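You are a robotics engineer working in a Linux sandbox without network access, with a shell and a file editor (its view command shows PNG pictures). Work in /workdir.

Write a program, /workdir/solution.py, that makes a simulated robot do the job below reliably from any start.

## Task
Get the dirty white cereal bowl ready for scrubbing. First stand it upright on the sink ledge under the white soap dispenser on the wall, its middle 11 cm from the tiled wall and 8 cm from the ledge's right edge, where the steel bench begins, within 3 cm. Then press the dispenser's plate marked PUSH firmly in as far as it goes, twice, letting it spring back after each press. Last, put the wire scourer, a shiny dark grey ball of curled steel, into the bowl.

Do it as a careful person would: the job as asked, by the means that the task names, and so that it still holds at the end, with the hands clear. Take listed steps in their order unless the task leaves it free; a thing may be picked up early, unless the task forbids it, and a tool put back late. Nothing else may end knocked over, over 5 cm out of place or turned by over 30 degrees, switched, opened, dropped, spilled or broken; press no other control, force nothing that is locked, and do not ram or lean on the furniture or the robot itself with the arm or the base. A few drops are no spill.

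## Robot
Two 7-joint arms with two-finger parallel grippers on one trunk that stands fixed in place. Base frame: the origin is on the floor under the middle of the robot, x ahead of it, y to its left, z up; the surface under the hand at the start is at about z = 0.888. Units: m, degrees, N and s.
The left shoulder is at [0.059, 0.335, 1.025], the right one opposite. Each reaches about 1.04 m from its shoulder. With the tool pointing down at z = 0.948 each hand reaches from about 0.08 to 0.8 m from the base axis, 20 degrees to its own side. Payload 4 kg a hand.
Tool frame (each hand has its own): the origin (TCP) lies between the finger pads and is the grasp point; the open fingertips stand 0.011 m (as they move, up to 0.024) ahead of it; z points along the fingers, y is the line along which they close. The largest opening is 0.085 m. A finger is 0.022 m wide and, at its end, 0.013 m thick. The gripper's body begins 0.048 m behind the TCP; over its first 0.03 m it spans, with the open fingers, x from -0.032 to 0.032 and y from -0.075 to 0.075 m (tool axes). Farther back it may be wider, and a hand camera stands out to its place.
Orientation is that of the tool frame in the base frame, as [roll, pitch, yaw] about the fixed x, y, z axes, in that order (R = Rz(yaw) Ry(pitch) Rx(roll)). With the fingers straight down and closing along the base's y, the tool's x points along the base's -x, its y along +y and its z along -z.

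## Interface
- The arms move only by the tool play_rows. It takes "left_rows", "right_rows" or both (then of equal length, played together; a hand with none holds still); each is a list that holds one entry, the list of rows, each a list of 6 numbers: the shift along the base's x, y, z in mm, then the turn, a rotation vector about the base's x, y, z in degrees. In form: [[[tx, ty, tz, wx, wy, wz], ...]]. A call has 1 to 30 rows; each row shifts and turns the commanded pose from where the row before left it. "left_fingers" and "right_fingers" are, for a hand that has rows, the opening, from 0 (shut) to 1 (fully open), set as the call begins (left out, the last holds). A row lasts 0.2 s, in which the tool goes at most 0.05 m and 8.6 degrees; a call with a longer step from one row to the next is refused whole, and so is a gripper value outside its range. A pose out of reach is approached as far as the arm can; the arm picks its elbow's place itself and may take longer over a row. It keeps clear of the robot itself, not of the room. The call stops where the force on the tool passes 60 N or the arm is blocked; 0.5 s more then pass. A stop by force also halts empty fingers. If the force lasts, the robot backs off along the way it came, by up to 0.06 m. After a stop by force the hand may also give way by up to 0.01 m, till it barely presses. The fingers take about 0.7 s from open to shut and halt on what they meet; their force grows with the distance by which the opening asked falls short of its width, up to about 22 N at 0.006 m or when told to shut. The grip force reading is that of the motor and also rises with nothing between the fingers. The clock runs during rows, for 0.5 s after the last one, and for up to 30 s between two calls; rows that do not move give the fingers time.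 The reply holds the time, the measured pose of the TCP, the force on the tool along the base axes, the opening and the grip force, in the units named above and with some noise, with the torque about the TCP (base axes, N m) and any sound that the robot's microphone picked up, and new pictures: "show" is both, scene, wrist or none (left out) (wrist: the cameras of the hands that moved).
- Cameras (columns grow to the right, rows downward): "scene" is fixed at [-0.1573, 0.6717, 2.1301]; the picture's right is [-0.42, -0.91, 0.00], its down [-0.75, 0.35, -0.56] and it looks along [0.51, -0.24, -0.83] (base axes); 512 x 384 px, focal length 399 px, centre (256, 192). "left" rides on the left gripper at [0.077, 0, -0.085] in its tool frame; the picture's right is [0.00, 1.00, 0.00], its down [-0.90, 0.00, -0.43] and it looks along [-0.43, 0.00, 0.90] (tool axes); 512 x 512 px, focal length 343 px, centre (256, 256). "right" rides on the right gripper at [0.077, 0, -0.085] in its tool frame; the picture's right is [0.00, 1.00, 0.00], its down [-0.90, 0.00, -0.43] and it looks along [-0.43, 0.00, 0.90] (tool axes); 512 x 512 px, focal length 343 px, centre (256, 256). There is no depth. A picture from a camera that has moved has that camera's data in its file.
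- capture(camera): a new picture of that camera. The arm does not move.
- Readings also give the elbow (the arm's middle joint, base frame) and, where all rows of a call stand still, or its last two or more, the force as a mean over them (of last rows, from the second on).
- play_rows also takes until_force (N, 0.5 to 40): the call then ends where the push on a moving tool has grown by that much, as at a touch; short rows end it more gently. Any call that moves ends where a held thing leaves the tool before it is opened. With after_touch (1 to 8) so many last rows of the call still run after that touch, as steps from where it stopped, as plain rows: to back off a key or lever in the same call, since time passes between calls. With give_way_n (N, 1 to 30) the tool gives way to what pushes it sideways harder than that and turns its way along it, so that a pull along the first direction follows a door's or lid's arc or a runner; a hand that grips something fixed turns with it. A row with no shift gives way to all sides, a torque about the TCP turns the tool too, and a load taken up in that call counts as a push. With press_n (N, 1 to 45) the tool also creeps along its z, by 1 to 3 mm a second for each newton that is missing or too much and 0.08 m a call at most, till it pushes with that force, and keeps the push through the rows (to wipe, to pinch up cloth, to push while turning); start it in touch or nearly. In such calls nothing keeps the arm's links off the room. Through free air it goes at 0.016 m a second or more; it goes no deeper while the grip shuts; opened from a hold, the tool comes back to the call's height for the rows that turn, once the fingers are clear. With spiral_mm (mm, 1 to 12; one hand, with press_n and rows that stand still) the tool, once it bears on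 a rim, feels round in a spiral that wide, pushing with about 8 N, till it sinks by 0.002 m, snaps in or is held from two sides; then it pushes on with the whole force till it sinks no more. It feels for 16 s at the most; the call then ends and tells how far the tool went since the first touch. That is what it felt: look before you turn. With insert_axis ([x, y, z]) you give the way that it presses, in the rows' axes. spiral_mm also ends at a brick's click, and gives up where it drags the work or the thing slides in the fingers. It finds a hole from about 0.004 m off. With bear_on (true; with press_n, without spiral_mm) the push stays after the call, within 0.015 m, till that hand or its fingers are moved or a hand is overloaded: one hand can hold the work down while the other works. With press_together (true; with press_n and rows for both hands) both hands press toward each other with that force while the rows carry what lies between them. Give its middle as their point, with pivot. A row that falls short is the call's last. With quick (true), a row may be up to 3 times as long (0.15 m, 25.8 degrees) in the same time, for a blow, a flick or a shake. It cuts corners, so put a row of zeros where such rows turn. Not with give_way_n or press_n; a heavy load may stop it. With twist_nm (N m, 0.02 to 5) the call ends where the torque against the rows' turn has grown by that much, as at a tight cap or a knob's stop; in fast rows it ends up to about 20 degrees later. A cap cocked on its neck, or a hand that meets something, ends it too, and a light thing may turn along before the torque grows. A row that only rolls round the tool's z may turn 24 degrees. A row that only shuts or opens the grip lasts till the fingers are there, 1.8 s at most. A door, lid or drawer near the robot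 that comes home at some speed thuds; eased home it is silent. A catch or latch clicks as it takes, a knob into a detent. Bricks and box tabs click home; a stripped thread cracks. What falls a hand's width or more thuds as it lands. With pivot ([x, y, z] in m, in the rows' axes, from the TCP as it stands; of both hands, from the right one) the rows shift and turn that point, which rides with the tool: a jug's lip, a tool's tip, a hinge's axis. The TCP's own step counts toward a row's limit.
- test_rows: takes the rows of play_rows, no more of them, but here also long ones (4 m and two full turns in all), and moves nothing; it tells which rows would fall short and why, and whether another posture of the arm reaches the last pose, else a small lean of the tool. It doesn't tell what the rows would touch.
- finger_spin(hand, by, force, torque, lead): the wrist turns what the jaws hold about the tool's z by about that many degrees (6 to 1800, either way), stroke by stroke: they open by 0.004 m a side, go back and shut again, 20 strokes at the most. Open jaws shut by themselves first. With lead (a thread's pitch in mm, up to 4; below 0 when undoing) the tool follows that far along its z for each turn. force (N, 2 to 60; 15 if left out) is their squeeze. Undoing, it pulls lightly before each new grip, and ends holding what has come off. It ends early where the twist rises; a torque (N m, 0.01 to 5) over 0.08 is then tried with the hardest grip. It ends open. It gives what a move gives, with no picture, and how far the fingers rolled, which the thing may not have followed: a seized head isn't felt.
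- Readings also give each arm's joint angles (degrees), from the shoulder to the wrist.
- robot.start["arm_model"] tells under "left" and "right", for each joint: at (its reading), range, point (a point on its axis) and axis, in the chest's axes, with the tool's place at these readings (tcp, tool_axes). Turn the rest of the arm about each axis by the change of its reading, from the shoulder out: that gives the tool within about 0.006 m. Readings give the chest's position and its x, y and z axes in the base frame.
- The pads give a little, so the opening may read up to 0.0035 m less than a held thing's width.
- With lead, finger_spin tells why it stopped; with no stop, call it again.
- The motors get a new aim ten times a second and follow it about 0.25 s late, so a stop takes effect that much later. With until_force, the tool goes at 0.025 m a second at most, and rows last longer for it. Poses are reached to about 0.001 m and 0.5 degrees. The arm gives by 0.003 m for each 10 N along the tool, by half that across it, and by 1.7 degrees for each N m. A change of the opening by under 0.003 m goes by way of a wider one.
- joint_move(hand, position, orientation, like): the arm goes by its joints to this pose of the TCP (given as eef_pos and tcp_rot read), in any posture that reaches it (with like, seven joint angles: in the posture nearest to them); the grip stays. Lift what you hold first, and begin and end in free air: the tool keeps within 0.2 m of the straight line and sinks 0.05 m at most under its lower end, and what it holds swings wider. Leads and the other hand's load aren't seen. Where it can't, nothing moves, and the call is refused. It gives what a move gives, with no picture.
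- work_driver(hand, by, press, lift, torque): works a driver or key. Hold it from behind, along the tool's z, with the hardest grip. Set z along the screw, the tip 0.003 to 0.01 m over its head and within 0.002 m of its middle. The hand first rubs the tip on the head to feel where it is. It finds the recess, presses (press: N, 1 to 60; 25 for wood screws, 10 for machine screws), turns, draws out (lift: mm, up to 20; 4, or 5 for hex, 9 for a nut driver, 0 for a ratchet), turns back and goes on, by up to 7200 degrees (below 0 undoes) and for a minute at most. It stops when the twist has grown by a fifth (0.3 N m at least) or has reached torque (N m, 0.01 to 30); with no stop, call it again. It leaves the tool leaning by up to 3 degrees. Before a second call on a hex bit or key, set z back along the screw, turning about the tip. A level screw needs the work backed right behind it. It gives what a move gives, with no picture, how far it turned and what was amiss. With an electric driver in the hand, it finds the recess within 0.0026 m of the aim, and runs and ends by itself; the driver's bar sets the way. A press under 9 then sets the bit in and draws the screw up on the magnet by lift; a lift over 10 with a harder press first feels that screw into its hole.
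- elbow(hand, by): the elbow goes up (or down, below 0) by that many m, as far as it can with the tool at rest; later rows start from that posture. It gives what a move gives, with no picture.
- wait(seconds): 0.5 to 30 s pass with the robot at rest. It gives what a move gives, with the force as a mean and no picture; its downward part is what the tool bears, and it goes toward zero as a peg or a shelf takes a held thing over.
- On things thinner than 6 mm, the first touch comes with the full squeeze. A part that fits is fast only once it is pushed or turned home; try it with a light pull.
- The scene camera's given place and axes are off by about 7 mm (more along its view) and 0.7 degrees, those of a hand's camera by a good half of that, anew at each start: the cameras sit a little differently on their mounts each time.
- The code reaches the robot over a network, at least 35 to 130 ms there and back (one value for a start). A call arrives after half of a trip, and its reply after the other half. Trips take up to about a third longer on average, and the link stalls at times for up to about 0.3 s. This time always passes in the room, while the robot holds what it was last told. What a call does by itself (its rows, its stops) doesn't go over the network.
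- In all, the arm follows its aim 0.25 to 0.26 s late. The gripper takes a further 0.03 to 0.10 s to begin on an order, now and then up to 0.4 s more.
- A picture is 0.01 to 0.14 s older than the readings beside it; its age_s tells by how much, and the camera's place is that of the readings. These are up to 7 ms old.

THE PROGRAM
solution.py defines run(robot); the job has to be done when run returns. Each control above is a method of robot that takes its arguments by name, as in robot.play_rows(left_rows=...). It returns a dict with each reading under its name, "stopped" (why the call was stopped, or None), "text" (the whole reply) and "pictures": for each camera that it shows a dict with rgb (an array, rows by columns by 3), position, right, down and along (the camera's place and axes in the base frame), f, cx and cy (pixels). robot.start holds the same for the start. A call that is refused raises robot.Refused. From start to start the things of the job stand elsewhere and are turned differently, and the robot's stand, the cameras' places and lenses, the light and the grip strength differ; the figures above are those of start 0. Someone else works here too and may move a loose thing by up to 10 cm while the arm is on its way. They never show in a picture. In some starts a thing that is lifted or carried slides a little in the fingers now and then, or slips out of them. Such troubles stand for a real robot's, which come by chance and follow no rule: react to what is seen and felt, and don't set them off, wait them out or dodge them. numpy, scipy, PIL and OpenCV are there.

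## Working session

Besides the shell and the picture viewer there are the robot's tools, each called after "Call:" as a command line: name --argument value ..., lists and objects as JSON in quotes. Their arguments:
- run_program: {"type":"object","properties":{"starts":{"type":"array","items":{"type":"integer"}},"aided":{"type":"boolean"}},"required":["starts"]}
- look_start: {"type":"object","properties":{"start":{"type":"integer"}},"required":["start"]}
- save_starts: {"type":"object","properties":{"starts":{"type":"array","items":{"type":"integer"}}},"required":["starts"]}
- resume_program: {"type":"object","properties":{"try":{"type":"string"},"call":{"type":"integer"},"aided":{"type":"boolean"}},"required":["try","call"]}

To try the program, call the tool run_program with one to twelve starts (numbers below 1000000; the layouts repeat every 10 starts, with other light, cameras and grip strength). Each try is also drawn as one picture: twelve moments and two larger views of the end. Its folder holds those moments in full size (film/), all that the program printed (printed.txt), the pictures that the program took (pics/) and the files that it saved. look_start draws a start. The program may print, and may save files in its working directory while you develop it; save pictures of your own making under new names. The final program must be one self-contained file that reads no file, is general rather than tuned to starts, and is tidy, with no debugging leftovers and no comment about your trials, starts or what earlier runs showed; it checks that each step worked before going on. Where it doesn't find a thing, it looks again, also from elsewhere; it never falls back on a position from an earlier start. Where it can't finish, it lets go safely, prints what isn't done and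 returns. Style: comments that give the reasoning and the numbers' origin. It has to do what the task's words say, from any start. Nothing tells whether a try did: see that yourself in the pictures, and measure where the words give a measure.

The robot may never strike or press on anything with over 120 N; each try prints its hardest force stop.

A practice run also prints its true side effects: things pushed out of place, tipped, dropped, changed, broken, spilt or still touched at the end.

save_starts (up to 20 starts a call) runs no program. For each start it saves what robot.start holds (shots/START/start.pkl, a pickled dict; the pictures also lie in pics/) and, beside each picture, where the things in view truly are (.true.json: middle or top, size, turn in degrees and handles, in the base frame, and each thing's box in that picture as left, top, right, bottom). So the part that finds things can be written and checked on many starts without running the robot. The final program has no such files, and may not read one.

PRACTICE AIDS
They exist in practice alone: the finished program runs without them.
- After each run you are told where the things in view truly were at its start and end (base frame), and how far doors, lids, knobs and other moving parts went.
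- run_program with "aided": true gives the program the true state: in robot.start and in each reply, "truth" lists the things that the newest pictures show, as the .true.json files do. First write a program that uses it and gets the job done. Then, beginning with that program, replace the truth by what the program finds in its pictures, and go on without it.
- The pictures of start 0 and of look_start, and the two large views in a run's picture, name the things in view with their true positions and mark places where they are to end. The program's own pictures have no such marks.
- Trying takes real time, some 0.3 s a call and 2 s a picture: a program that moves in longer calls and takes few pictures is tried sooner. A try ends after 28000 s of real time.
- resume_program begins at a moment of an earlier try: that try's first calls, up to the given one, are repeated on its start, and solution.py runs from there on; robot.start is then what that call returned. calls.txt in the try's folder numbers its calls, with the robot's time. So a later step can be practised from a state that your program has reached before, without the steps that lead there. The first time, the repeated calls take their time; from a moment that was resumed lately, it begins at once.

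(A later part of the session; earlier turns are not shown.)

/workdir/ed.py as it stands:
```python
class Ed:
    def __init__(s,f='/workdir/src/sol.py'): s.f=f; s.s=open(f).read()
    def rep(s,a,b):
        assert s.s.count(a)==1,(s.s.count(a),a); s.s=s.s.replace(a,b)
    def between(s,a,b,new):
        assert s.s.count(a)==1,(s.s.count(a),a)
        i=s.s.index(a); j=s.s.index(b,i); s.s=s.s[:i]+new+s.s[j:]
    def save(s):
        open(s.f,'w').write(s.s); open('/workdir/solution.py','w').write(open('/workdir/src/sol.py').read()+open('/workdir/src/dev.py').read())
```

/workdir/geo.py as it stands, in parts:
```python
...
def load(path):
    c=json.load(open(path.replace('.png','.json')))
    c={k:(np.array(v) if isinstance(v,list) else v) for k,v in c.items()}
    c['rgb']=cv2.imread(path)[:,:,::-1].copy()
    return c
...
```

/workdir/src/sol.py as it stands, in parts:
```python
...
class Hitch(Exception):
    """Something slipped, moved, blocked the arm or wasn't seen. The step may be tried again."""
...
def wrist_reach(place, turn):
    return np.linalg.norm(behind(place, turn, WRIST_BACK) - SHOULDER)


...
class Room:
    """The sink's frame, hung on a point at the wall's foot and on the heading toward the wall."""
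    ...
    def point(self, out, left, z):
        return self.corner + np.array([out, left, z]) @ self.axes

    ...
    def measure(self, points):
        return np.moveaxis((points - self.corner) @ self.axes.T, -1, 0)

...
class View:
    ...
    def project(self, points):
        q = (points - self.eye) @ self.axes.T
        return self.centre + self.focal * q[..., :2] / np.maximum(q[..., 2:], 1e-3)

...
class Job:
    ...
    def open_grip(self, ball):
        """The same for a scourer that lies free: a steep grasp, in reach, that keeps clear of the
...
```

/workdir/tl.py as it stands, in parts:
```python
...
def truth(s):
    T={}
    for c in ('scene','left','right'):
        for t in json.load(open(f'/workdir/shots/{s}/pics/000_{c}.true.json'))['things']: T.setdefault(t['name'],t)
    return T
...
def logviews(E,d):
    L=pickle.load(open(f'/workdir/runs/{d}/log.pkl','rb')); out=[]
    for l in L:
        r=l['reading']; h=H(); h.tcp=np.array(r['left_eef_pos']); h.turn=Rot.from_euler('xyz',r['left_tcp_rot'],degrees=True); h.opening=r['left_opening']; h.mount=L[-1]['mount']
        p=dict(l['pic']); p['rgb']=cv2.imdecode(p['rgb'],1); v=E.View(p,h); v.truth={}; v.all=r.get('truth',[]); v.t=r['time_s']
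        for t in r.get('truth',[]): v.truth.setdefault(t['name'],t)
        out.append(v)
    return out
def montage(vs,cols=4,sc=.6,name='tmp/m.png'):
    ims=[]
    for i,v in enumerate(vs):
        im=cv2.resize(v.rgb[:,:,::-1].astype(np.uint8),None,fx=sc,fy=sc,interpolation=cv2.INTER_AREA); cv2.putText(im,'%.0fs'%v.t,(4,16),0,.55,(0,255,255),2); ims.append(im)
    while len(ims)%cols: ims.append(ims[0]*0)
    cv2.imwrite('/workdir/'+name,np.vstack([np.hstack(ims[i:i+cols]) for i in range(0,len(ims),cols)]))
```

```bash
cd /workdir; python3 - <<'EOF'
import sys; sys.path.insert(0,'/workdir')
from tl import *; import sol
vs=logviews(sol,'017_start55')
T={}
for v in vs: 
    for k,t in v.truth.items(): T.setdefault(k,t)
for k in ('dish rack','mug','spoon','ramekin'): print({a:b for a,b in T[k].items() if a!='box'})
for s in (0,):
    t=truth(s)
    for k in t:
        if 'rack' in k: print(t[k])
sel=[v for v in vs if v.t>128][:12]; montage(sel,6,.55)
EOF
sed -n 68,96p runs/017_start55/moves.txt | cut -c1-190
```

```text
{'name': 'dish rack', 'centre': [0.725, -0.01, 0.951], 'size': [0.42, 0.32, 0.125], 'yaw': -90.0, 'tilt': 0, 'foot_top_z': [0.888, 1.013]}
{'name': 'mug', 'centre': [0.645, 0.11, 0.959], 'size': [0.116, 0.078, 0.095], 'yaw': 60.0, 'tilt': 0, 'foot_top_z': [0.912, 1.007], 'handles': [[0.672, 0.156, 0.967]]}
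{'name': 'spoon', 'centre': [0.53, -0.03, 0.897], 'size': [0.189, 0.039, 0.018], 'yaw': -86.0, 'tilt': 0, 'foot_top_z': [0.888, 0.906], 'handles': [[0.528, -0.004, 0.896]]}
{'name': 'ramekin', 'centre': [0.645, -0.15, 0.935], 'size': [0.09, 0.088, 0.046], 'yaw': -90.0, 'tilt': 0, 'foot_top_z': [0.912, 0.958]}
141.4 n1 {'show': 'wrist'} p[0.6693, 0.321, 1.1166] F[-0.3, 0.8, 0.2] op0.0851 q[5, 13, 5, 96, -3, 27, 2] 
143.8 n7 {} p[0.7255, 0.3089, 1.1748] F[0.5, -0.8, 0.1] op0.0851 q[5, 22, 3, 119, -2, -51, 1] 
147.2 n14 {'left_f': 1} p[0.5513, 0.7314, 1.0601] F[0.4, -0.4, 0.1] op0.0851 q[-25, 19, 16, 116, 5, -18, -10] 
147.9 n1 {'show': 'wrist'} p[0.5511, 0.7311, 1.0599] F[0.1, 0.7, 0.2] op0.0851 q[-25, 19, 16, 116, 5, -18, -10] 
151.3 n5 {'left_f': 1} p[0.5523, 0.659, 1.0397] F[-0.8, 0.4, -0.5] op0.0851 q[-66, 21, -37, 101, 13, 23, 1] 
152.1 n1 {'show': 'wrist'} p[0.5523, 0.6586, 1.0396] F[0.5, 0.8, -0.1] op0.0851 q[-66, 21, -37, 101, 13, 23, 1] 
154.9 n4 {'left_f': 1} p[0.4731, 0.6611, 1.0798] F[0.0, -0.5, -0.2] op0.0851 q[-63, 23, -33, 78, 11, 68, 6] 
155.6 n1 {'show': 'wrist'} p[0.4729, 0.6615, 1.0796] F[-0.3, -0.1, -0.4] op0.0851 q[-63, 23, -33, 77, 11, 68, 6] 
161.2 n10 {} p[0.5698, 0.3343, 1.1199] F[-1.0, 0.4, -0.4] op0.0851 q[-47, -3, -43, 124, -115, 5, 115] 
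162.0 n0 {'hand': 'left', 'by': 0.3} p[0.5698, 0.3343, 1.1198] F[-0.3, -0.3, -0.2] op0.0851 q[-47, -3, -43, 124, -114, 5, 115] 
169.4 n0 {'hand': 'left', 'positi': [0.5698, 0.3343, 1.1198], 'orient': [179.8, -59.7, -0.1], 'like': [0, 0, 0, 125, 0, 0, 0]} p[0.5695, 0.3344, 1.1205] F[-0.7, -0.9, 0.5] op0.0851 q[18, -4,
172.9 n3 {'left_f': 1} p[0.6495, 0.3396, 1.1176] F[0.0, 0.3, 0.3] op0.0851 q[0, 10, 3, 99, -6, 26, 7] 
173.7 n1 {'show': 'wrist'} p[0.6492, 0.3394, 1.1178] F[0.1, -0.8, -0.2] op0.0851 q[0, 10, 3, 99, -6, 26, 7] 
176.8 n5 {'left_f': 1} p[0.5057, 0.3406, 1.1476] F[0.4, -0.5, 1.3] op0.0851 q[1, -6, 3, 103, -2, 48, 4] 
177.6 n1 {'show': 'wrist'} p[0.5058, 0.3406, 1.1472] F[0.1, 0.1, -0.7] op0.0851 q[1, -5, 3, 103, -2, 49, 4] 
181.3 n6 {'left_f': 0.94} p[0.5674, 0.2573, 0.9906] F[0.2, 0.3, 0.4] op0.0806 q[-3, 12, -12, 130, -8, -12, 10] 
182.1 n1 {'show': 'wrist'} p[0.5677, 0.2574, 0.991] F[-0.1, -0.1, -0.1] op0.0806 q[-3, 12, -12, 130, -8, -12, 9] 
184.8 n3 {'left_f': 0.94} p[0.6224, 0.2565, 0.9482] F[-5.9, 5.3, 4.0] op0.0817 q[-6, 24, -14, 125, -8, -18, 12] 
185.6 n1 {'show': 'wrist'} p[0.6225, 0.2563, 0.9482] F[-7.2, 4.7, 3.3] op0.0817 q[-6, 24, -14, 125, -8, -18, 13] 
187.8 n1 {} p[0.6268, 0.2538, 0.9429] F[-7.0, 8.4, 4.3] op0.0817 q[-4, 25, -13, 124, -9, -18, 13] 
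189.0 n13 {'until_': 6} p[0.6296, 0.2524, 0.9389] F[-1.8, 1.8, 1.0] op0.0804 q[-4, 26, -14, 124, -8, -19, 13] stopped in row 3 (left hand): the force on the tool changed by as much as was as
190.4 n4 {} p[0.5335, 0.2684, 1.0207] F[0.8, 0.5, 1.3] op0.0804 q[-23, 4, -30, 132, 4, -6, -1] 
192.0 n5 {'left_f': 1} p[0.6689, 0.3194, 1.1183] F[-0.3, 0.6, 0.7] op0.0852 q[-10, 14, -15, 95, 10, 28, -9] 
192.8 n1 {'show': 'wrist'} p[0.6687, 0.3198, 1.1181] F[-0.8, 0.6, 0.3] op0.0852 q[-10, 13, -14, 95, 10, 28, -9] 
195.2 n7 {} p[0.7262, 0.3117, 1.1709] F[-0.1, 0.7, -0.8] op0.0852 q[19, 23, 22, 119, 3, -51, -10] 
198.6 n14 {'left_f': 1} p[0.5535, 0.7308, 1.06] F[0.5, -0.2, 1.0] op0.0852 q[-14, 20, 30, 117, 18, -20, -25] 
199.3 n1 {'show': 'wrist'} p[0.5533, 0.7309, 1.0599] F[-0.1, -0.8, 0.2] op0.0852 q[-14, 20, 30, 117, 18, -19, -25] 
203.6 n5 {'left_f': 1} p[0.5526, 0.6597, 1.0385] F[-1.0, 0.2, 0.2] op0.0852 q[-76, 26, -53, 101, 35, 26, -18] 
205.2 n1 {'show': 'wrist'} p[0.5518, 0.6601, 1.0386] F[-0.1, -1.1, -0.7] op0.0852 q[-76, 26, -53, 101, 35, 26, -18] 
```

```bash
cd /workdir && cat > e2.py <<'EOF'
from ed import Ed
e=Ed()
e.rep('''BOWL_RADIUS, BOWL_HEIGHT = 0.075, 0.068
''','''RACK_OUT, RACK_LEFT, RACK_Z = 0.385, -0.04, 1.015      # its front, its left side and its top
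BOWL_RADIUS, BOWL_HEIGHT = 0.075, 0.068
''')
e.rep('''        self.release = None     # while something is held, the opening that frees it
''','''        self.release = None     # while something is held, the opening that frees it
        self.blocked = []       # the closing directions of grasps in which a finger met something
''')
e.rep("basin's sides, the wall with its dispenser and the bowl.","basin's sides, the wall with its dispenser, the rack and the bowl.")
e.rep('''            out, _, z = self.room.measure(points)
            gaps''','''            out, left, z = self.room.measure(points)
            gaps''')
e.rep('''                           out - np.where(z > 1.0, 0.12, 0.03),
''','''                           out - np.where(z > 1.0, 0.12, 0.03),
                           np.max([out - RACK_OUT, left - RACK_LEFT, z - RACK_Z], axis=0),
''')
e.rep('''            # Each mm of gap up to 15 is worth 30 degrees of deviation from the plain grasp.
            worth = 30000 * np.minimum(gaps - parts[:, 3], 0.015).sum() - abs(swing) - abs(roll) - abs(dip - 70)
''','''            # Each mm of gap up to 15 is worth 30 degrees of deviation from the plain grasp, and
            # not repeating a grasp that was blocked is worth 100.
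            worth = 30000 * np.minimum(gaps - parts[:, 3], 0.015).sum() - abs(swing) - abs(roll) - abs(dip - 70)
            worth -= 100 * sum(abs(turn.apply([0, 1, 0]) @ closing) > 0.9 for closing in self.blocked)
''')
e.rep('''            raise Hitch("a finger met something beside the scourer")''','''            self.blocked.append(turn.apply([0, 1, 0]))
            raise Hitch("a finger met something beside the scourer")''')
e.save()
EOF
python3 e2.py; cat > t_og.py <<'EOF'
import sys; sys.path.insert(0,'/workdir')
from tl import *; import sol,time
from sol import *
j=Job.__new__(Job); j.blocked=[]
for corner in ([.9,.29,0],[.95,.19,0]):
    j.room=Room(np.array(corner),0); j.bowl=j.room.point(.11,.084,.948); print(corner)
    for p in [(.285,.005,.905),(.22,.0,.905),(.23,.09,.905),(.38,0,.905),(.556,.013,.905),(.589,.04,.905),(.5,-.12,.913),(.06,.2,.905),(.18,.22,.625),(.55,.22,.625),(.55,.75,.625),(.18,.75,.625),(.35,.5,.625)]:
        b=j.room.point(*p); t=time.time()
        try:
            turn=j.open_grip(b)[0]; print('  ',p,'z',turn.apply([0,0,1]).round(2),'y',turn.apply([0,1,0]).round(2),'x',turn.apply([1,0,0]).round(2),'%.2f %.1fs'%(wrist_reach(b,turn),time.time()-t))
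        except Hitch as h: print('  ',p,h)
EOF
python3 t_og.py
```

```text
[0.9, 0.29, 0]
   (0.285, 0.005, 0.905) z [-0.2  -0.17 -0.97] y [ 0.98 -0.09 -0.18] x [ 0.05  0.98 -0.18] 0.64 0.5s
   (0.22, 0.0, 0.905) z [ 0.5  -0.58 -0.64] y [-0.76 -0.65  0.  ] x [ 0.42 -0.49  0.77] 0.49 0.6s
   (0.23, 0.09, 0.905) z [ 0.76  0.06 -0.64] y [ 0.07 -1.    0.  ] x [0.64 0.05 0.77] 0.38 0.5s
   (0.38, 0, 0.905) z [ 0.49 -0.59 -0.64] y [-0.77 -0.64 -0.  ] x [ 0.41 -0.5   0.77] 0.35 0.4s
   (0.556, 0.013, 0.905) z [ 0.09 -0.01 -1.  ] y [-0.11 -0.99  0.  ] x [ 0.99 -0.11  0.09] 0.32 0.4s
   (0.589, 0.04, 0.905) z [-0.09  0.   -1.  ] y [-0.02 -1.    0.  ] x [ 1.   -0.02 -0.09] 0.34 0.3s
   (0.5, -0.12, 0.913) z [ 0.31 -0.15 -0.94] y [-0.44 -0.9   0.  ] x [ 0.85 -0.41  0.34] 0.33 0.4s
   (0.06, 0.2, 0.905) z [ 0.73 -0.25 -0.64] y [ 0.37 -0.65  0.66] x [0.58 0.72 0.38] 0.61 0.3s
   (0.18, 0.22, 0.625) z [ 0.66 -0.39 -0.64] y [ 0.41 -0.54  0.74] x [0.63 0.75 0.2 ] 0.58 0.4s
   (0.55, 0.22, 0.625) z [-0.18 -0.19 -0.97] y [ 0.03 -0.98  0.18] x [ 0.98  0.   -0.18] 0.43 0.3s
   (0.55, 0.75, 0.625) z [-0.29  0.71 -0.64] y [ 0.48 -0.47 -0.74] x [0.83 0.52 0.2 ] 0.65 0.3s
   (0.18, 0.75, 0.625) the scourer is out of reach
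   (0.35, 0.5, 0.625) z [ 0.25  0.23 -0.94] y [ 0.68 -0.73  0.  ] x [0.69 0.64 0.34] 0.57 0.4s
[0.95, 0.19, 0]
   (0.285, 0.005, 0.905) z [ 0.41 -0.65 -0.64] y [-0.91 -0.37 -0.2 ] x [ 0.11 -0.66  0.74] 0.49 0.4s
   (0.22, 0.0, 0.905) z [ 0.42 -0.64 -0.64] y [-0.84 -0.54  0.  ] x [ 0.35 -0.54  0.77] 0.55 0.3s
   (0.23, 0.09, 0.905) z [ 0.76 -0.06 -0.64] y [-0.08 -1.    0.  ] x [ 0.64 -0.05  0.77] 0.43 0.3s
   (0.38, 0, 0.905) z [ 0.53 -0.55 -0.64] y [-0.72 -0.7   0.  ] x [ 0.45 -0.46  0.77] 0.36 0.4s
   (0.556, 0.013, 0.905) z [ 0.24 -0.09 -0.97] y [-0.37 -0.93 -0.  ] x [ 0.9  -0.35  0.26] 0.33 0.3s
   (0.589, 0.04, 0.905) z [ 0.16 -0.06 -0.98] y [-0.33 -0.94 -0.  ] x [ 0.93 -0.32  0.17] 0.32 0.3s
   (0.5, -0.12, 0.913) z [ 0.28 -0.19 -0.94] y [-0.56 -0.83 -0.  ] x [ 0.78 -0.53  0.34] 0.41 0.4s
   (0.06, 0.2, 0.905) z [ 0.75 -0.15 -0.64] y [ 0.45 -0.6   0.66] x [0.48 0.79 0.38] 0.61 0.3s
   (0.18, 0.22, 0.625) z [ 0.7  -0.31 -0.64] y [ 0.46 -0.49  0.74] x [0.54 0.81 0.2 ] 0.56 0.3s
   (0.55, 0.22, 0.625) z [-0.19 -0.17 -0.97] y [ 0.23 -0.97  0.13] x [ 0.95  0.19 -0.22] 0.43 0.3s
   (0.55, 0.75, 0.625) z [-0.21  0.74 -0.64] y [ 0.42 -0.53 -0.74] x [0.89 0.42 0.2 ] 0.59 0.5s
   (0.18, 0.75, 0.625) z [ 0.58  0.5  -0.64] y [-0.31 -0.6  -0.74] x [ 0.75 -0.63  0.2 ] 0.72 0.2s
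   (0.35, 0.5, 0.625) z [ 0.29  0.19 -0.94] y [ 0.55 -0.84 -0.  ] x [0.79 0.52 0.34] 0.55 0.5s
```

```bash
cd /workdir && (cat src/sol.py src/dev.py; echo CHEAT=0; cat src/drop.py) > solution.py
```

```text
(no output)
```

Call:
run_program --starts '[55,57,58,59]' --aided true

```text
start 55: the program ran to its end; ended at 223 s after 106 calls; force stops 0; side effects: none; picture: runs/021_start55/film.png
truly, at the start (base frame, m): cereal bowl middle [0.4, 0.345, 0.914], turned -90.0 degrees; sink ledge top [0.59, 0.345, 0.88], turned -90.0 degrees; dish soap dispenser push pad middle [0.852, 0.31, 1.172], slid to -0.0 (shut 0.0, open 0.012); wire scourer middle [0.82, 0.982, 0.905]; dish brush middle [0.578, -0.38, 0.908], turned 86.0 degrees; teaspoon middle [0.53, -0.485, 0.895], turned -88.0 degrees; ramekin middle [0.645, -0.15, 0.935], turned -90.0 degrees; spoon middle [0.53, -0.03, 0.897], turned -86.0 degrees; sponge middle [0.74, -0.3, 0.904]
truly, at the end (base frame, m): cereal bowl middle [0.837, 0.323, 0.914], turned -49.0 degrees; sink ledge top [0.59, 0.345, 0.88], turned -90.0 degrees; dish soap dispenser push pad middle [0.852, 0.31, 1.172], slid to -0.0 (shut 0.0, open 0.012); wire scourer middle [0.836, 0.321, 0.916]; dish brush middle [0.578, -0.38, 0.908], turned 86.0 degrees; mug middle [0.645, 0.11, 0.959], turned 60.0 degrees; teaspoon middle [0.53, -0.485, 0.895], turned -88.0 degrees; spray trigger middle [0.884, 0.533, 1.112], turned to -0.0 degrees (shut 0.0, open 20.0); spray head middle [0.88, 0.557, 1.023], turned -80.0 degrees; ramekin middle [0.645, -0.15, 0.935], turned -90.0 degrees; spoon middle [0.53, -0.03, 0.897], turned -86.0 degrees; tap lever middle [0.8, 0.638, 0.979], turned to 0.0 degrees (shut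 0.0, open 38.0); spray bottle middle [0.876, 0.578, 0.998], turned -80.0 degrees; tap spout middle [0.779, 0.72, 1.199], turned to 0.0 degrees (shut -55.0, open 55.0); sponge middle [0.74, -0.3, 0.904]; dish rack middle [0.725, -0.01, 0.951], turned -90.0 degrees
truly, parts that move: dish soap dispenser push pad slides from 0 (shut) to 12 (open) mm: -0 at the start, -0 to 12 on the way, -0 at the end; spray trigger turns from 0 (shut) to 20 (open) degrees: -0 at the start, -0 to -0 on the way, -0 at the end; tap spout turns from -55 (shut) to 55 (open) degrees: 0 at the start, 0 to 0 on the way, 0 at the end; tap lever turns from 0 (shut) to 38 (open) degrees: 0 at the start, 0 to 0 on the way, 0 at the end; tap heat knob turns from 0 (shut) to 60 (open) degrees: -0 at the start, -0 to -0 on the way, -0 at the end; cream cleaner flip lid turns from 0 (shut) to 165 (open) degrees: 150 at the start, 150 to 150 on the way, 150 at the end
Hitch: dropped at F.
lies at [0.275 0.06  0.901]
Done.
cpu 45 sim 223.2

start 57: the program ran to its end; ended at 228 s after 101 calls; force stops 0; side effects: none; picture: runs/021_start57/film.png
truly, at the start (base frame, m): cereal bowl middle [0.545, 0.345, 0.914], turned -90.0 degrees; sink ledge top [0.54, 0.345, 0.88], turned -90.0 degrees; dish soap dispenser push pad middle [0.802, 0.31, 1.172], slid to -0.0 (shut 0.0, open 0.012); wire scourer middle [0.77, 0.982, 0.905]; dish brush middle [0.528, -0.38, 0.908], turned 86.0 degrees; teaspoon middle [0.48, -0.485, 0.895], turned -88.0 degrees; ramekin middle [0.595, -0.15, 0.935], turned -90.0 degrees; spoon middle [0.48, -0.03, 0.897], turned -86.0 degrees; sponge middle [0.69, -0.3, 0.904]
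truly, at the end (base frame, m): cereal bowl middle [0.79, 0.321, 0.914], turned -90.0 degrees; sink ledge top [0.54, 0.345, 0.88], turned -90.0 degrees; dish soap dispenser push pad middle [0.802, 0.31, 1.172], slid to -0.0 (shut 0.0, open 0.012); wire scourer middle [0.787, 0.314, 0.913]; dish brush middle [0.528, -0.38, 0.908], turned 86.0 degrees; teaspoon middle [0.48, -0.485, 0.895], turned -88.0 degrees; mug middle [0.595, 0.11, 0.959], turned 60.0 degrees; ramekin middle [0.595, -0.15, 0.935], turned -90.0 degrees; spray trigger middle [0.834, 0.533, 1.112], turned to -0.0 degrees (shut 0.0, open 20.0); spray head middle [0.83, 0.557, 1.023], turned -80.0 degrees; spoon middle [0.48, -0.03, 0.897], turned -86.0 degrees; sponge middle [0.69, -0.3, 0.904]; tap lever middle [0.75, 0.638, 0.979], turned to 0.0 degrees (shut 0.0, open 38.0); spray bottle middle [0.826, 0.578, 0.998], turned -80.0 degrees; dish rack middle [0.675, -0.01, 0.951], turned -90.0 degrees; tap spout middle [0.729, 0.72, 1.199], turned to 0.0 degrees (shut -55.0, open 55.0)
truly, parts that move: dish soap dispenser push pad slides from 0 (shut) to 12 (open) mm: -0 at the start, -0 to 12 on the way, -0 at the end; spray trigger turns from 0 (shut) to 20 (open) degrees: -0 at the start, -0 to -0 on the way, -0 at the end; tap spout turns from -55 (shut) to 55 (open) degrees: 0 at the start, 0 to 0 on the way, 0 at the end; tap lever turns from 0 (shut) to 38 (open) degrees: 0 at the start, 0 to 0 on the way, 0 at the end; tap heat knob turns from 0 (shut) to 60 (open) degrees: -0 at the start, -0 to -0 on the way, -0 at the end; cream cleaner flip lid turns from 0 (shut) to 165 (open) degrees: 150 at the start, 150 to 150 on the way, 150 at the end
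Hitch: dropped at H.
lies at [0.456 0.302 0.625]
Done.
cpu 38 sim 227.7

start 58: the program ran to its end; ended at 210 s after 102 calls; force stops 0; side effects: none; picture: runs/021_start58/film.png
truly, at the start (base frame, m): cereal bowl middle [0.718, 0.325, 0.914], turned 0.0 degrees; sink ledge top [0.54, 0.345, 0.88], turned -90.0 degrees; dish soap dispenser push pad middle [0.802, 0.31, 1.172], slid to -0.0 (shut 0.0, open 0.012); wire scourer middle [0.77, 0.982, 0.905]; dish brush middle [0.528, -0.38, 0.908], turned 86.0 degrees; teaspoon middle [0.48, -0.485, 0.895], turned -88.0 degrees; ramekin middle [0.595, -0.15, 0.935], turned -90.0 degrees; spoon middle [0.48, -0.03, 0.897], turned -86.0 degrees; sponge middle [0.69, -0.3, 0.904]
truly, at the end (base frame, m): cereal bowl middle [0.791, 0.323, 0.914], turned -1.0 degrees; sink ledge top [0.54, 0.345, 0.88], turned -90.0 degrees; dish soap dispenser push pad middle [0.802, 0.31, 1.172], slid to -0.0 (shut 0.0, open 0.012); wire scourer middle [0.789, 0.319, 0.914]; dish brush middle [0.528, -0.38, 0.908], turned 86.0 degrees; teaspoon middle [0.48, -0.485, 0.895], turned -88.0 degrees; mug middle [0.595, 0.11, 0.959], turned 60.0 degrees; ramekin middle [0.595, -0.15, 0.935], turned -90.0 degrees; spray trigger middle [0.834, 0.533, 1.112], turned to -0.0 degrees (shut 0.0, open 20.0); spray head middle [0.83, 0.557, 1.023], turned -80.0 degrees; spoon middle [0.48, -0.03, 0.897], turned -86.0 degrees; sponge middle [0.69, -0.3, 0.904]; tap lever middle [0.75, 0.638, 0.979], turned to 0.0 degrees (shut 0.0, open 38.0); spray bottle middle [0.826, 0.578, 0.998], turned -80.0 degrees; tap spout middle [0.729, 0.72, 1.199], turned to 0.0 degrees (shut -55.0, open 55.0); dish rack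 middle [0.675, -0.01, 0.951], turned -90.0 degrees
truly, parts that move: dish soap dispenser push pad slides from 0 (shut) to 12 (open) mm: -0 at the start, -0 to 12 on the way, -0 at the end; spray trigger turns from 0 (shut) to 20 (open) degrees: -0 at the start, -0 to -0 on the way, -0 at the end; tap spout turns from -55 (shut) to 55 (open) degrees: 0 at the start, 0 to 0 on the way, 0 at the end; tap lever turns from 0 (shut) to 38 (open) degrees: 0 at the start, 0 to 0 on the way, 0 at the end; tap heat knob turns from 0 (shut) to 60 (open) degrees: -0 at the start, -0 to -0 on the way, -0 at the end; cream cleaner flip lid turns from 0 (shut) to 165 (open) degrees: 150 at the start, 150 to 150 on the way, 150 at the end
Hitch: dropped at A.
lies at [0.318 0.64  0.62 ]
Done.
cpu 36 sim 210.3

start 59: the program ran to its end; ended at 453 s after 176 calls; force stops 0; side effects: none; picture: runs/021_start59/film.png
truly, at the start (base frame, m): cereal bowl middle [0.619, 0.345, 0.914], turned -90.0 degrees; sink ledge top [0.54, 0.345, 0.88], turned -90.0 degrees; dish soap dispenser push pad middle [0.802, 0.31, 1.172], slid to -0.0 (shut 0.0, open 0.012); wire scourer middle [0.77, 0.982, 0.905]; dish brush middle [0.528, -0.38, 0.908], turned 86.0 degrees; teaspoon middle [0.48, -0.485, 0.895], turned -88.0 degrees; ramekin middle [0.595, -0.15, 0.935], turned -90.0 degrees; spoon middle [0.48, -0.03, 0.897], turned -86.0 degrees; sponge middle [0.69, -0.3, 0.904]
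truly, at the end (base frame, m): cereal bowl middle [0.793, 0.322, 0.914], turned -91.0 degrees; sink ledge top [0.54, 0.345, 0.88], turned -90.0 degrees; dish soap dispenser push pad middle [0.802, 0.31, 1.172], slid to -0.0 (shut 0.0, open 0.012); wire scourer middle [0.703, 0.898, 0.618]; dish brush middle [0.528, -0.38, 0.908], turned 86.0 degrees; teaspoon middle [0.48, -0.485, 0.895], turned -88.0 degrees; mug middle [0.595, 0.11, 0.959], turned 60.0 degrees; ramekin middle [0.595, -0.15, 0.935], turned -90.0 degrees; spoon middle [0.48, -0.03, 0.897], turned -86.0 degrees; sponge middle [0.69, -0.3, 0.904]; dish rack middle [0.675, -0.01, 0.951], turned -90.0 degrees
truly, parts that move: dish soap dispenser push pad slides from 0 (shut) to 12 (open) mm: -0 at the start, -0 to 12 on the way, -0 at the end; spray trigger turns from 0 (shut) to 20 (open) degrees: -0 at the start, -0 to -0 on the way, -0 at the end; tap spout turns from -55 (shut) to 55 (open) degrees: 0 at the start, 0 to 0 on the way, 0 at the end; tap lever turns from 0 (shut) to 38 (open) degrees: 0 at the start, 0 to 0 on the way, 0 at the end; tap heat knob turns from 0 (shut) to 60 (open) degrees: -0 at the start, -0 to -0 on the way, -0 at the end; cream cleaner flip lid turns from 0 (shut) to 165 (open) degrees: 150 at the start, 150 to 150 on the way, 150 at the end
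Hitch: the bowl is no longer where it was.
Hitch: dropped at A.
lies at [0.195 0.66  0.618]
Hitch: the scourer was not found.
Hitch: the scourer was not found.
Hitch: the scourer was not found.
Hitch: the scourer was not found.
Hitch: the scourer was not found.
Stopped: 6 attempts failed. Not done: the scourer into the bowl; the last check of the bowl's place.
cpu 117 sim 453.2
```

```bash
cd /workdir; grep scourer runs/021_start59/notes.txt | head -9; python3 - <<'EOF'
import sys; sys.path.insert(0,'/workdir')
from tl import *; import sol
vs=logviews(sol,'021_start59')
sel=[v for v in vs if v.t>135 and v.tcp[1]>.55][:3]
for v in sel: cv2.circle(v.rgb,tuple(int(x) for x in v.project(np.array([.703,.898,.618]))),45,(0,255,0),1)
montage(sel,3,1)
EOF
```

```text
120s scourer 0.90 e[0, -1, 0]
126s scourer 0.90 e[-4, 1, 0]
131s scourer 0.82 e[-4, -1, 0]
173s scourer 0.19 e[190, -176, 287]
178s scourer-up 0.25 [0.7001, 0.8945, 0.625]
182s scourer-up 0.29 [0.2777, 0.7227, 0.905]
203s scourer 0.29 e[-132, -289, 7]
215s scourer 0.25 e[-130, -728, 287]
220s scourer 0.35 e[-542, -440, 287]
```

View /workdir/tmp/m.png

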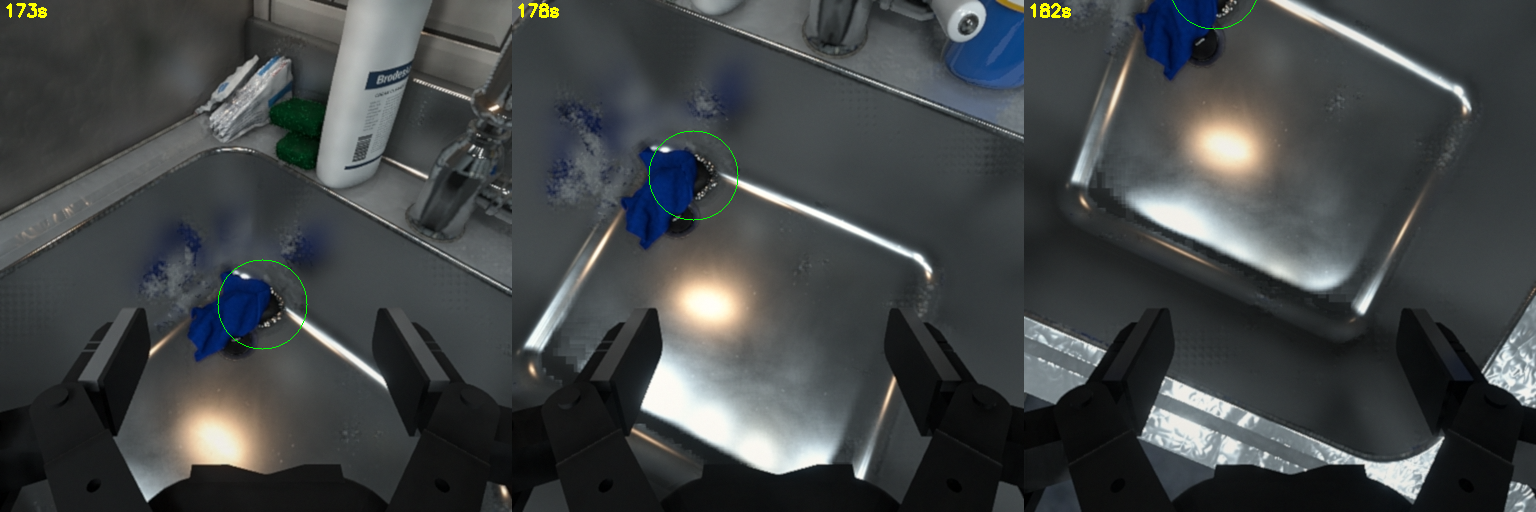

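```bash
cd /workdir && ls runs/021_start59/film; awk '$1>128 && $1<168' runs/021_start59/moves.txt | cut -c1-150; python3 - <<'EOF'
import sys; sys.path.insert(0,'/workdir')
from tl import *; import sol
for d in sorted(glob.glob('runs/017_*')+glob.glob('runs/021_*')+glob.glob('runs/016_*')+glob.glob('runs/015_*')):
    if not os.path.exists(d+'/log.pkl'): continue
    L=pickle.load(open(d+'/log.pkl','rb')); out=''
    for n in ('microfibre cloth','empty descaler sachet','wad of empty wrappers'):
        P=[(l['reading']['time_s'],np.array(t['centre'])) for l in L for t in l['reading'].get('truth',[]) if t['name']==n]
        if P: out+=' %s %3.0fmm@%.0f'%(n[:5],1000*np.linalg.norm(P[-1][1]-P[0][1]),P[-1][0])
    print(d[5:],out)
EOF
```

```text
00_0s.png
01_35s.png
02_53s.png
03_78s.png
04_102s.png
05_126s.png
06_163s.png
07_196s.png
08_258s.png
09_327s.png
10_384s.png
11_453s.png
129.8 n2 {'left_f': 0.94} p[0.7221, 0.9499, 0.9449] F[0.0, 0.1, 1.0] op0.0801 q[-51, 61, -20, 50, 33, 18, -93] 
130.6 n1 {'show': 'wrist'} p[0.7221, 0.9494, 0.9453] F[-0.2, -0.3, 0.3] op0.0801 q[-51, 61, -20, 50, 33, 18, -93] 
134.8 n1 {} p[0.731, 0.9501, 0.9392] F[0.3, -0.5, 0.0] op0.0801 q[-51, 63, -21, 48, 33, 18, -92] 
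138.0 n13 {'until_': 6} p[0.7613, 0.9759, 0.9075] F[-0.2, -0.1, -0.4] op0.0801 q[-49, 73, -25, 32, 32, 24, -85] 
139.4 n2 {'left_f': 0.7} p[0.7615, 0.9761, 0.9086] F[-0.7, -0.1, 0.8] op0.0605 q[-49, 73, -25, 32, 32, 24, -85] 
140.5 n2 {'left_f': 0.61} p[0.7611, 0.976, 0.9097] F[-0.9, 0.0, 0.0] op0.0523 q[-49, 72, -25, 32, 32, 24, -85] 
141.5 n2 {'left_f': 0.52} p[0.7581, 0.9748, 0.9123] F[-2.3, -0.3, -2.0] op0.0434 q[-50, 72, -24, 33, 32, 24, -86] 
142.5 n2 {'left_f': 0.42} p[0.7562, 0.9711, 0.92] F[-0.3, 0.4, 0.1] op0.0338 q[-50, 70, -24, 35, 32, 24, -86] 
144.5 n6 {} p[0.7361, 0.9561, 0.9409] F[0.7, 0.0, -0.8] op0.0338 q[-51, 64, -21, 45, 32, 20, -90] 
145.5 n1 {'left_f': 0.25} p[0.7363, 0.9559, 0.94] F[-0.7, 0.1, 0.7] op0.022 q[-51, 64, -21, 45, 32, 20, -90] 
146.7 n1 {'left_f': 0.12} p[0.7364, 0.9559, 0.9402] F[-0.7, 0.6, -0.4] op0.0132 q[-51, 64, -21, 45, 32, 20, -90] 
148.2 n3 {'left_f': 0.0} p[0.7364, 0.9559, 0.9402] F[-1.4, 1.1, -0.6] op0.0093 q[-51, 64, -21, 45, 32, 20, -90] 
150.0 n3 {'left_f': 0.94} p[0.7363, 0.9559, 0.9402] F[-0.9, -0.4, -0.1] op0.08 q[-51, 64, -21, 45, 32, 20, -90] 
151.2 n2 {} p[0.7006, 0.9251, 0.9756] F[-0.6, 1.2, -0.5] op0.08 q[-52, 54, -19, 60, 34, 15, -96] 
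153.0 n3 {'left_f': 0.0} p[0.7003, 0.9252, 0.9753] F[0.5, -0.2, 0.5] op0.0 q[-52, 54, -19, 60, 34, 15, -96] 
155.0 n3 {'left_f': 0.92} p[0.7004, 0.9252, 0.9753] F[0.2, -0.6, -0.2] op0.0785 q[-52, 54, -19, 60, 34, 15, -96] 
156.4 n3 {} p[0.6514, 0.8844, 1.0212] F[-0.6, -0.4, 0.1] op0.0785 q[-54, 43, -17, 74, 32, 11, -98] 
158.4 n7 {} p[0.4996, 0.7067, 1.0178] F[0.1, 0.2, -0.2] op0.0785 q[-29, 16, 15, 122, 24, -13, -101] 
163.2 n16 {'left_f': 1} p[0.6223, 0.3202, 1.118] F[-0.9, -0.7, 0.6] op0.0852 q[-56, 20, -76, 102, 52, 36, -44] 
164.0 n1 {'show': 'wrist'} p[0.6218, 0.3202, 1.1177] F[-0.6, 0.2, 1.0] op0.0852 q[-56, 20, -76, 102, 52, 36, -44] 
015_start30  micro   0mm@108 empty   0mm@108 wad o   0mm@108
015_start32  micro   0mm@116 empty   0mm@116 wad o   0mm@116
015_start34  micro   0mm@109 empty   0mm@109 wad o   0mm@109
015_start35  micro   0mm@110 empty   0mm@110 wad o   0mm@110
015_start36  micro   0mm@105 empty   0mm@105 wad o   0mm@105
015_start37  micro   0mm@116 empty   0mm@116 wad o   0mm@116
016_start40  micro   1mm@175 empty   0mm@175 wad o   0mm@175
016_start41  micro   0mm@167 empty  47mm@167 wad o   1mm@167
016_start42  micro   0mm@160 empty   0mm@109 wad o   0mm@109
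016_start43  micro   0mm@107 empty   0mm@107 wad o   0mm@107
016_start44  micro   0mm@108 empty   0mm@108 wad o   0mm@108
016_start46  micro   0mm@113 empty   0mm@113 wad o   0mm@113
017_start50  micro   1mm@199 empty  47mm@199 wad o   1mm@199
017_start51  micro   0mm@113 empty   0mm@113 wad o   0mm@113
017_start52  micro   0mm@112 empty   0mm@112 wad o   0mm@112
017_start53  micro   0mm@124 empty   0mm@124 wad o   0mm@124
017_start54  micro   0mm@110 empty   0mm@110 wad o   0mm@110
017_start55  micro   0mm@110 empty   0mm@110 wad o   0mm@110
017_start56  micro   0mm@112 empty   0mm@112 wad o   0mm@112
021_start55  micro   0mm@116 empty   0mm@116 wad o   0mm@116
021_start57  micro   0mm@118 empty   0mm@118 wad o   0mm@118
021_start58  micro   2mm@171 empty  47mm@171 wad o   1mm@171
021_start59  micro   0mm@131 empty   0mm@131 wad o   0mm@131
```

```bash
cd /workdir && awk '$2>133 && $2<154' runs/021_start59/calls.txt; cat > solution.py <<'EOF'
import numpy as np, cv2
from scipy.spatial.transform import Rotation as Rot
def show(r,tag):
    s=''
    for t in r.get('truth',[]):
        if any(k in t['name'] for k in('wire','cloth','sachet')): s+=' '+t['name'][:4]+str(np.round(np.array(t['centre'])*1000).astype(int).tolist()).replace(' ','')
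    print(tag,r['time_s'],r['left_eef_pos'],r['left_wrist_force'],r['left_opening'],r['stopped'],s)
def run(robot):
    show(robot.start,'start'); R=Rot.from_euler('xyz',robot.start['left_tcp_rot'],degrees=True)
    r=robot.play_rows(left_rows=[[[0]*6]],show='both'); show(r,'0')
    r=robot.play_rows(left_rows=[[list(map(float,-R.apply([0,0,33])))+[0,0,0]]*4],show='both'); show(r,'1')
    r=robot.play_rows(left_rows=[[[0]*6]*20],show='both'); show(r,'2')
EOF
```

```text
58 134.8 s play_rows
59 138.0 s play_rows
60 139.4 s play_rows
61 140.5 s play_rows
62 141.5 s play_rows
63 142.5 s play_rows
64 144.5 s play_rows
65 145.5 s play_rows
66 146.7 s play_rows
67 148.2 s play_rows
68 150.0 s play_rows
69 151.2 s play_rows
70 153.0 s play_rows
```

Call:
resume_program --try "021_start59" --call 67 --aided true

```text
start 59: the program ran to its end; ended at 155 s after 3 calls; force stops 0; side effects: wire scourer is still touched; picture: runs/022_start59/film.png
truly, at the start (base frame, m): cereal bowl middle [0.619, 0.345, 0.914], turned -90.0 degrees; sink ledge top [0.54, 0.345, 0.88], turned -90.0 degrees; dish soap dispenser push pad middle [0.802, 0.31, 1.172], slid to -0.0 (shut 0.0, open 0.012); wire scourer middle [0.77, 0.982, 0.905]; dish brush middle [0.528, -0.38, 0.908], turned 86.0 degrees; teaspoon middle [0.48, -0.485, 0.895], turned -88.0 degrees; ramekin middle [0.595, -0.15, 0.935], turned -90.0 degrees; spoon middle [0.48, -0.03, 0.897], turned -86.0 degrees; sponge middle [0.69, -0.3, 0.904]
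truly, at the end (base frame, m): cereal bowl middle [0.793, 0.322, 0.914], turned -92.0 degrees; dish soap dispenser push pad middle [0.802, 0.31, 1.172], slid to -0.0 (shut 0.0, open 0.012); wire scourer middle [0.666, 0.895, 1.007]; cream cleaner bottle middle [0.811, 0.854, 1.028], turned -18.0 degrees; scouring pad middle [0.811, 0.922, 0.894]; microfibre cloth middle [0.69, 1.052, 0.902]; cream cleaner flip lid middle [0.799, 0.886, 1.166], turned to 150.0 degrees (shut 0.0, open 165.0); scouring pad middle [0.831, 0.943, 0.919]; wad of empty wrappers middle [0.821, 1.023, 0.912]; tap spout middle [0.729, 0.72, 1.199], turned to 0.0 degrees (shut -55.0, open 55.0); empty descaler sachet middle [0.816, 1.071, 0.919]; tap lever middle [0.75, 0.638, 0.979], turned to 0.0 degrees (shut 0.0, open 38.0); dish brush middle [0.528, -0.38, 0.908], turned 86.0 degrees; tap heat knob middle [0.808, 0.664, 0.946], turned to -0.0 degrees (shut 0.0, open 60.0); teaspoon middle [0.48, -0.485, 0.895], turned -88.0 degrees; ramekin middle [0.595, -0.15, 0.935], turned -90.0 degrees
truly, parts that move: dish soap dispenser push pad slides from 0 (shut) to 12 (open) mm: -0 at the start, -0 to 12 on the way, -0 at the end; spray trigger turns from 0 (shut) to 20 (open) degrees: -0 at the start, -0 to -0 on the way, -0 at the end; tap spout turns from -55 (shut) to 55 (open) degrees: 0 at the start, 0 to 0 on the way, 0 at the end; tap lever turns from 0 (shut) to 38 (open) degrees: 0 at the start, 0 to 0 on the way, 0 at the end; tap heat knob turns from 0 (shut) to 60 (open) degrees: -0 at the start, -0 to -0 on the way, -0 at the end; cream cleaner flip lid turns from 0 (shut) to 165 (open) degrees: 150 at the start, 150 to 150 on the way, 150 at the end
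start 148.2 [0.7353, 0.9553, 0.9405] [0.2, -0.6, -0.1] 0.0101 None  wire[746,965,931] micr[690,1052,902] empt[816,1071,919]
0 149.0 [0.7353, 0.9553, 0.9405] [0.1, 0.3, 0.3] 0.0101 None  wire[746,965,931] micr[690,1052,902] empt[816,1071,919]
1 150.6 [0.6556, 0.8864, 1.0176] [0.3, 0.0, 1.2] 0.0101 None  wire[666,896,1008] micr[690,1052,902] empt[816,1071,919]
2 155.3 [0.6555, 0.886, 1.0172] [-0.1, 0.1, -0.1] 0.0096 None  wire[666,895,1007] micr[690,1052,902] empt[816,1071,919]
```

```bash
cd /workdir; python3 - <<'EOF'
import sys; sys.path.insert(0,'/workdir')
from tl import *; import sol
sel=[]
for d in ['016_start40','016_start41','017_start50','021_start58']:
    vs=[v for v in logviews(sol,d) if 'empty descaler sachet' in v.truth]
    for v in (vs[0],vs[-1]): print(d,v.t,{k:x for k,x in v.truth['empty descaler sachet'].items() if k not in('name','box')})
    hub=[v for v in vs if abs(v.tcp[2]-1.06)<.01 and v.tcp[0]<.58]
    sel+=[hub[0],hub[-1]]
ims=[]
for v in sel:
    c=v.project(np.array(v.truth['wad of empty wrappers']['centre'])).astype(int); im=cv2.getRectSubPix(v.rgb[:,:,::-1].astype(np.uint8),(170,170),(float(c[0]),float(c[1]))); ims.append(cv2.resize(im,None,fx=2.2,fy=2.2,interpolation=cv2.INTER_CUBIC))
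cv2.imwrite('tmp/m.png',np.vstack([np.hstack(ims[0::2]),np.hstack(ims[1::2])]))
EOF
```

```text
016_start40 107.0 {'centre': [0.814, 1.101, 0.962], 'corners': [[0.878, 1.099, 0.983], [0.782, 1.15, 0.982], [0.768, 1.099, 0.93], [0.841, 1.053, 0.962]], 'top_z': 0.991}
016_start40 175.4 {'centre': [0.814, 1.101, 0.962], 'corners': [[0.878, 1.099, 0.983], [0.782, 1.15, 0.982], [0.768, 1.099, 0.93], [0.841, 1.053, 0.962]], 'top_z': 0.991}Traceback (most recent call last):
  File "<stdin>", line 8, in <module>
IndexError: list index out of range
```

```bash
cd /workdir && python3 - <<'EOF'
import sys; sys.path.insert(0,'/workdir')
from tl import *; import sol
sel=[]
for d in ['016_start41','017_start50','021_start58']:
    vs=[v for v in logviews(sol,d) if 'empty descaler sachet' in v.truth]
    A,B=[np.array(v.truth['empty descaler sachet']['corners']) for v in (vs[0],vs[-1])]
    R,_=Rot.align_vectors(B-B.mean(0),A-A.mean(0)); print(d,np.degrees(R.magnitude()).round(),R.as_rotvec(degrees=True).round(),(B-A).round(3).tolist())
    sel+=[vs[0],[v for v in vs if v.t>140][0]]
ims=[]
for v in sel:
    c=v.project(np.array(v.truth['wad of empty wrappers']['centre'])).astype(int); im=cv2.getRectSubPix(v.rgb[:,:,::-1].astype(np.uint8),(170,170),(float(c[0]),float(c[1]))); ims.append(cv2.resize(im,None,fx=2.2,fy=2.2,interpolation=cv2.INTER_CUBIC))
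cv2.imwrite('tmp/m.png',np.vstack([np.hstack(ims[0::2]),np.hstack(ims[1::2])]))
EOF
```

```text
016_start41 84.0 [-44.   5. -71.] [[-0.021, 0.008, -0.029], [0.092, -0.005, -0.081], [-0.003, 0.049, -0.034], [-0.069, 0.034, -0.025]]
017_start50 83.0 [-43.   5. -71.] [[-0.023, 0.007, -0.03], [0.09, -0.004, -0.081], [-0.005, 0.049, -0.034], [-0.071, 0.033, -0.027]]
021_start58 86.0 [-43.   7. -75.] [[-0.024, 0.002, -0.03], [0.092, -0.011, -0.081], [-0.003, 0.05, -0.034], [-0.073, 0.033, -0.027]]
```

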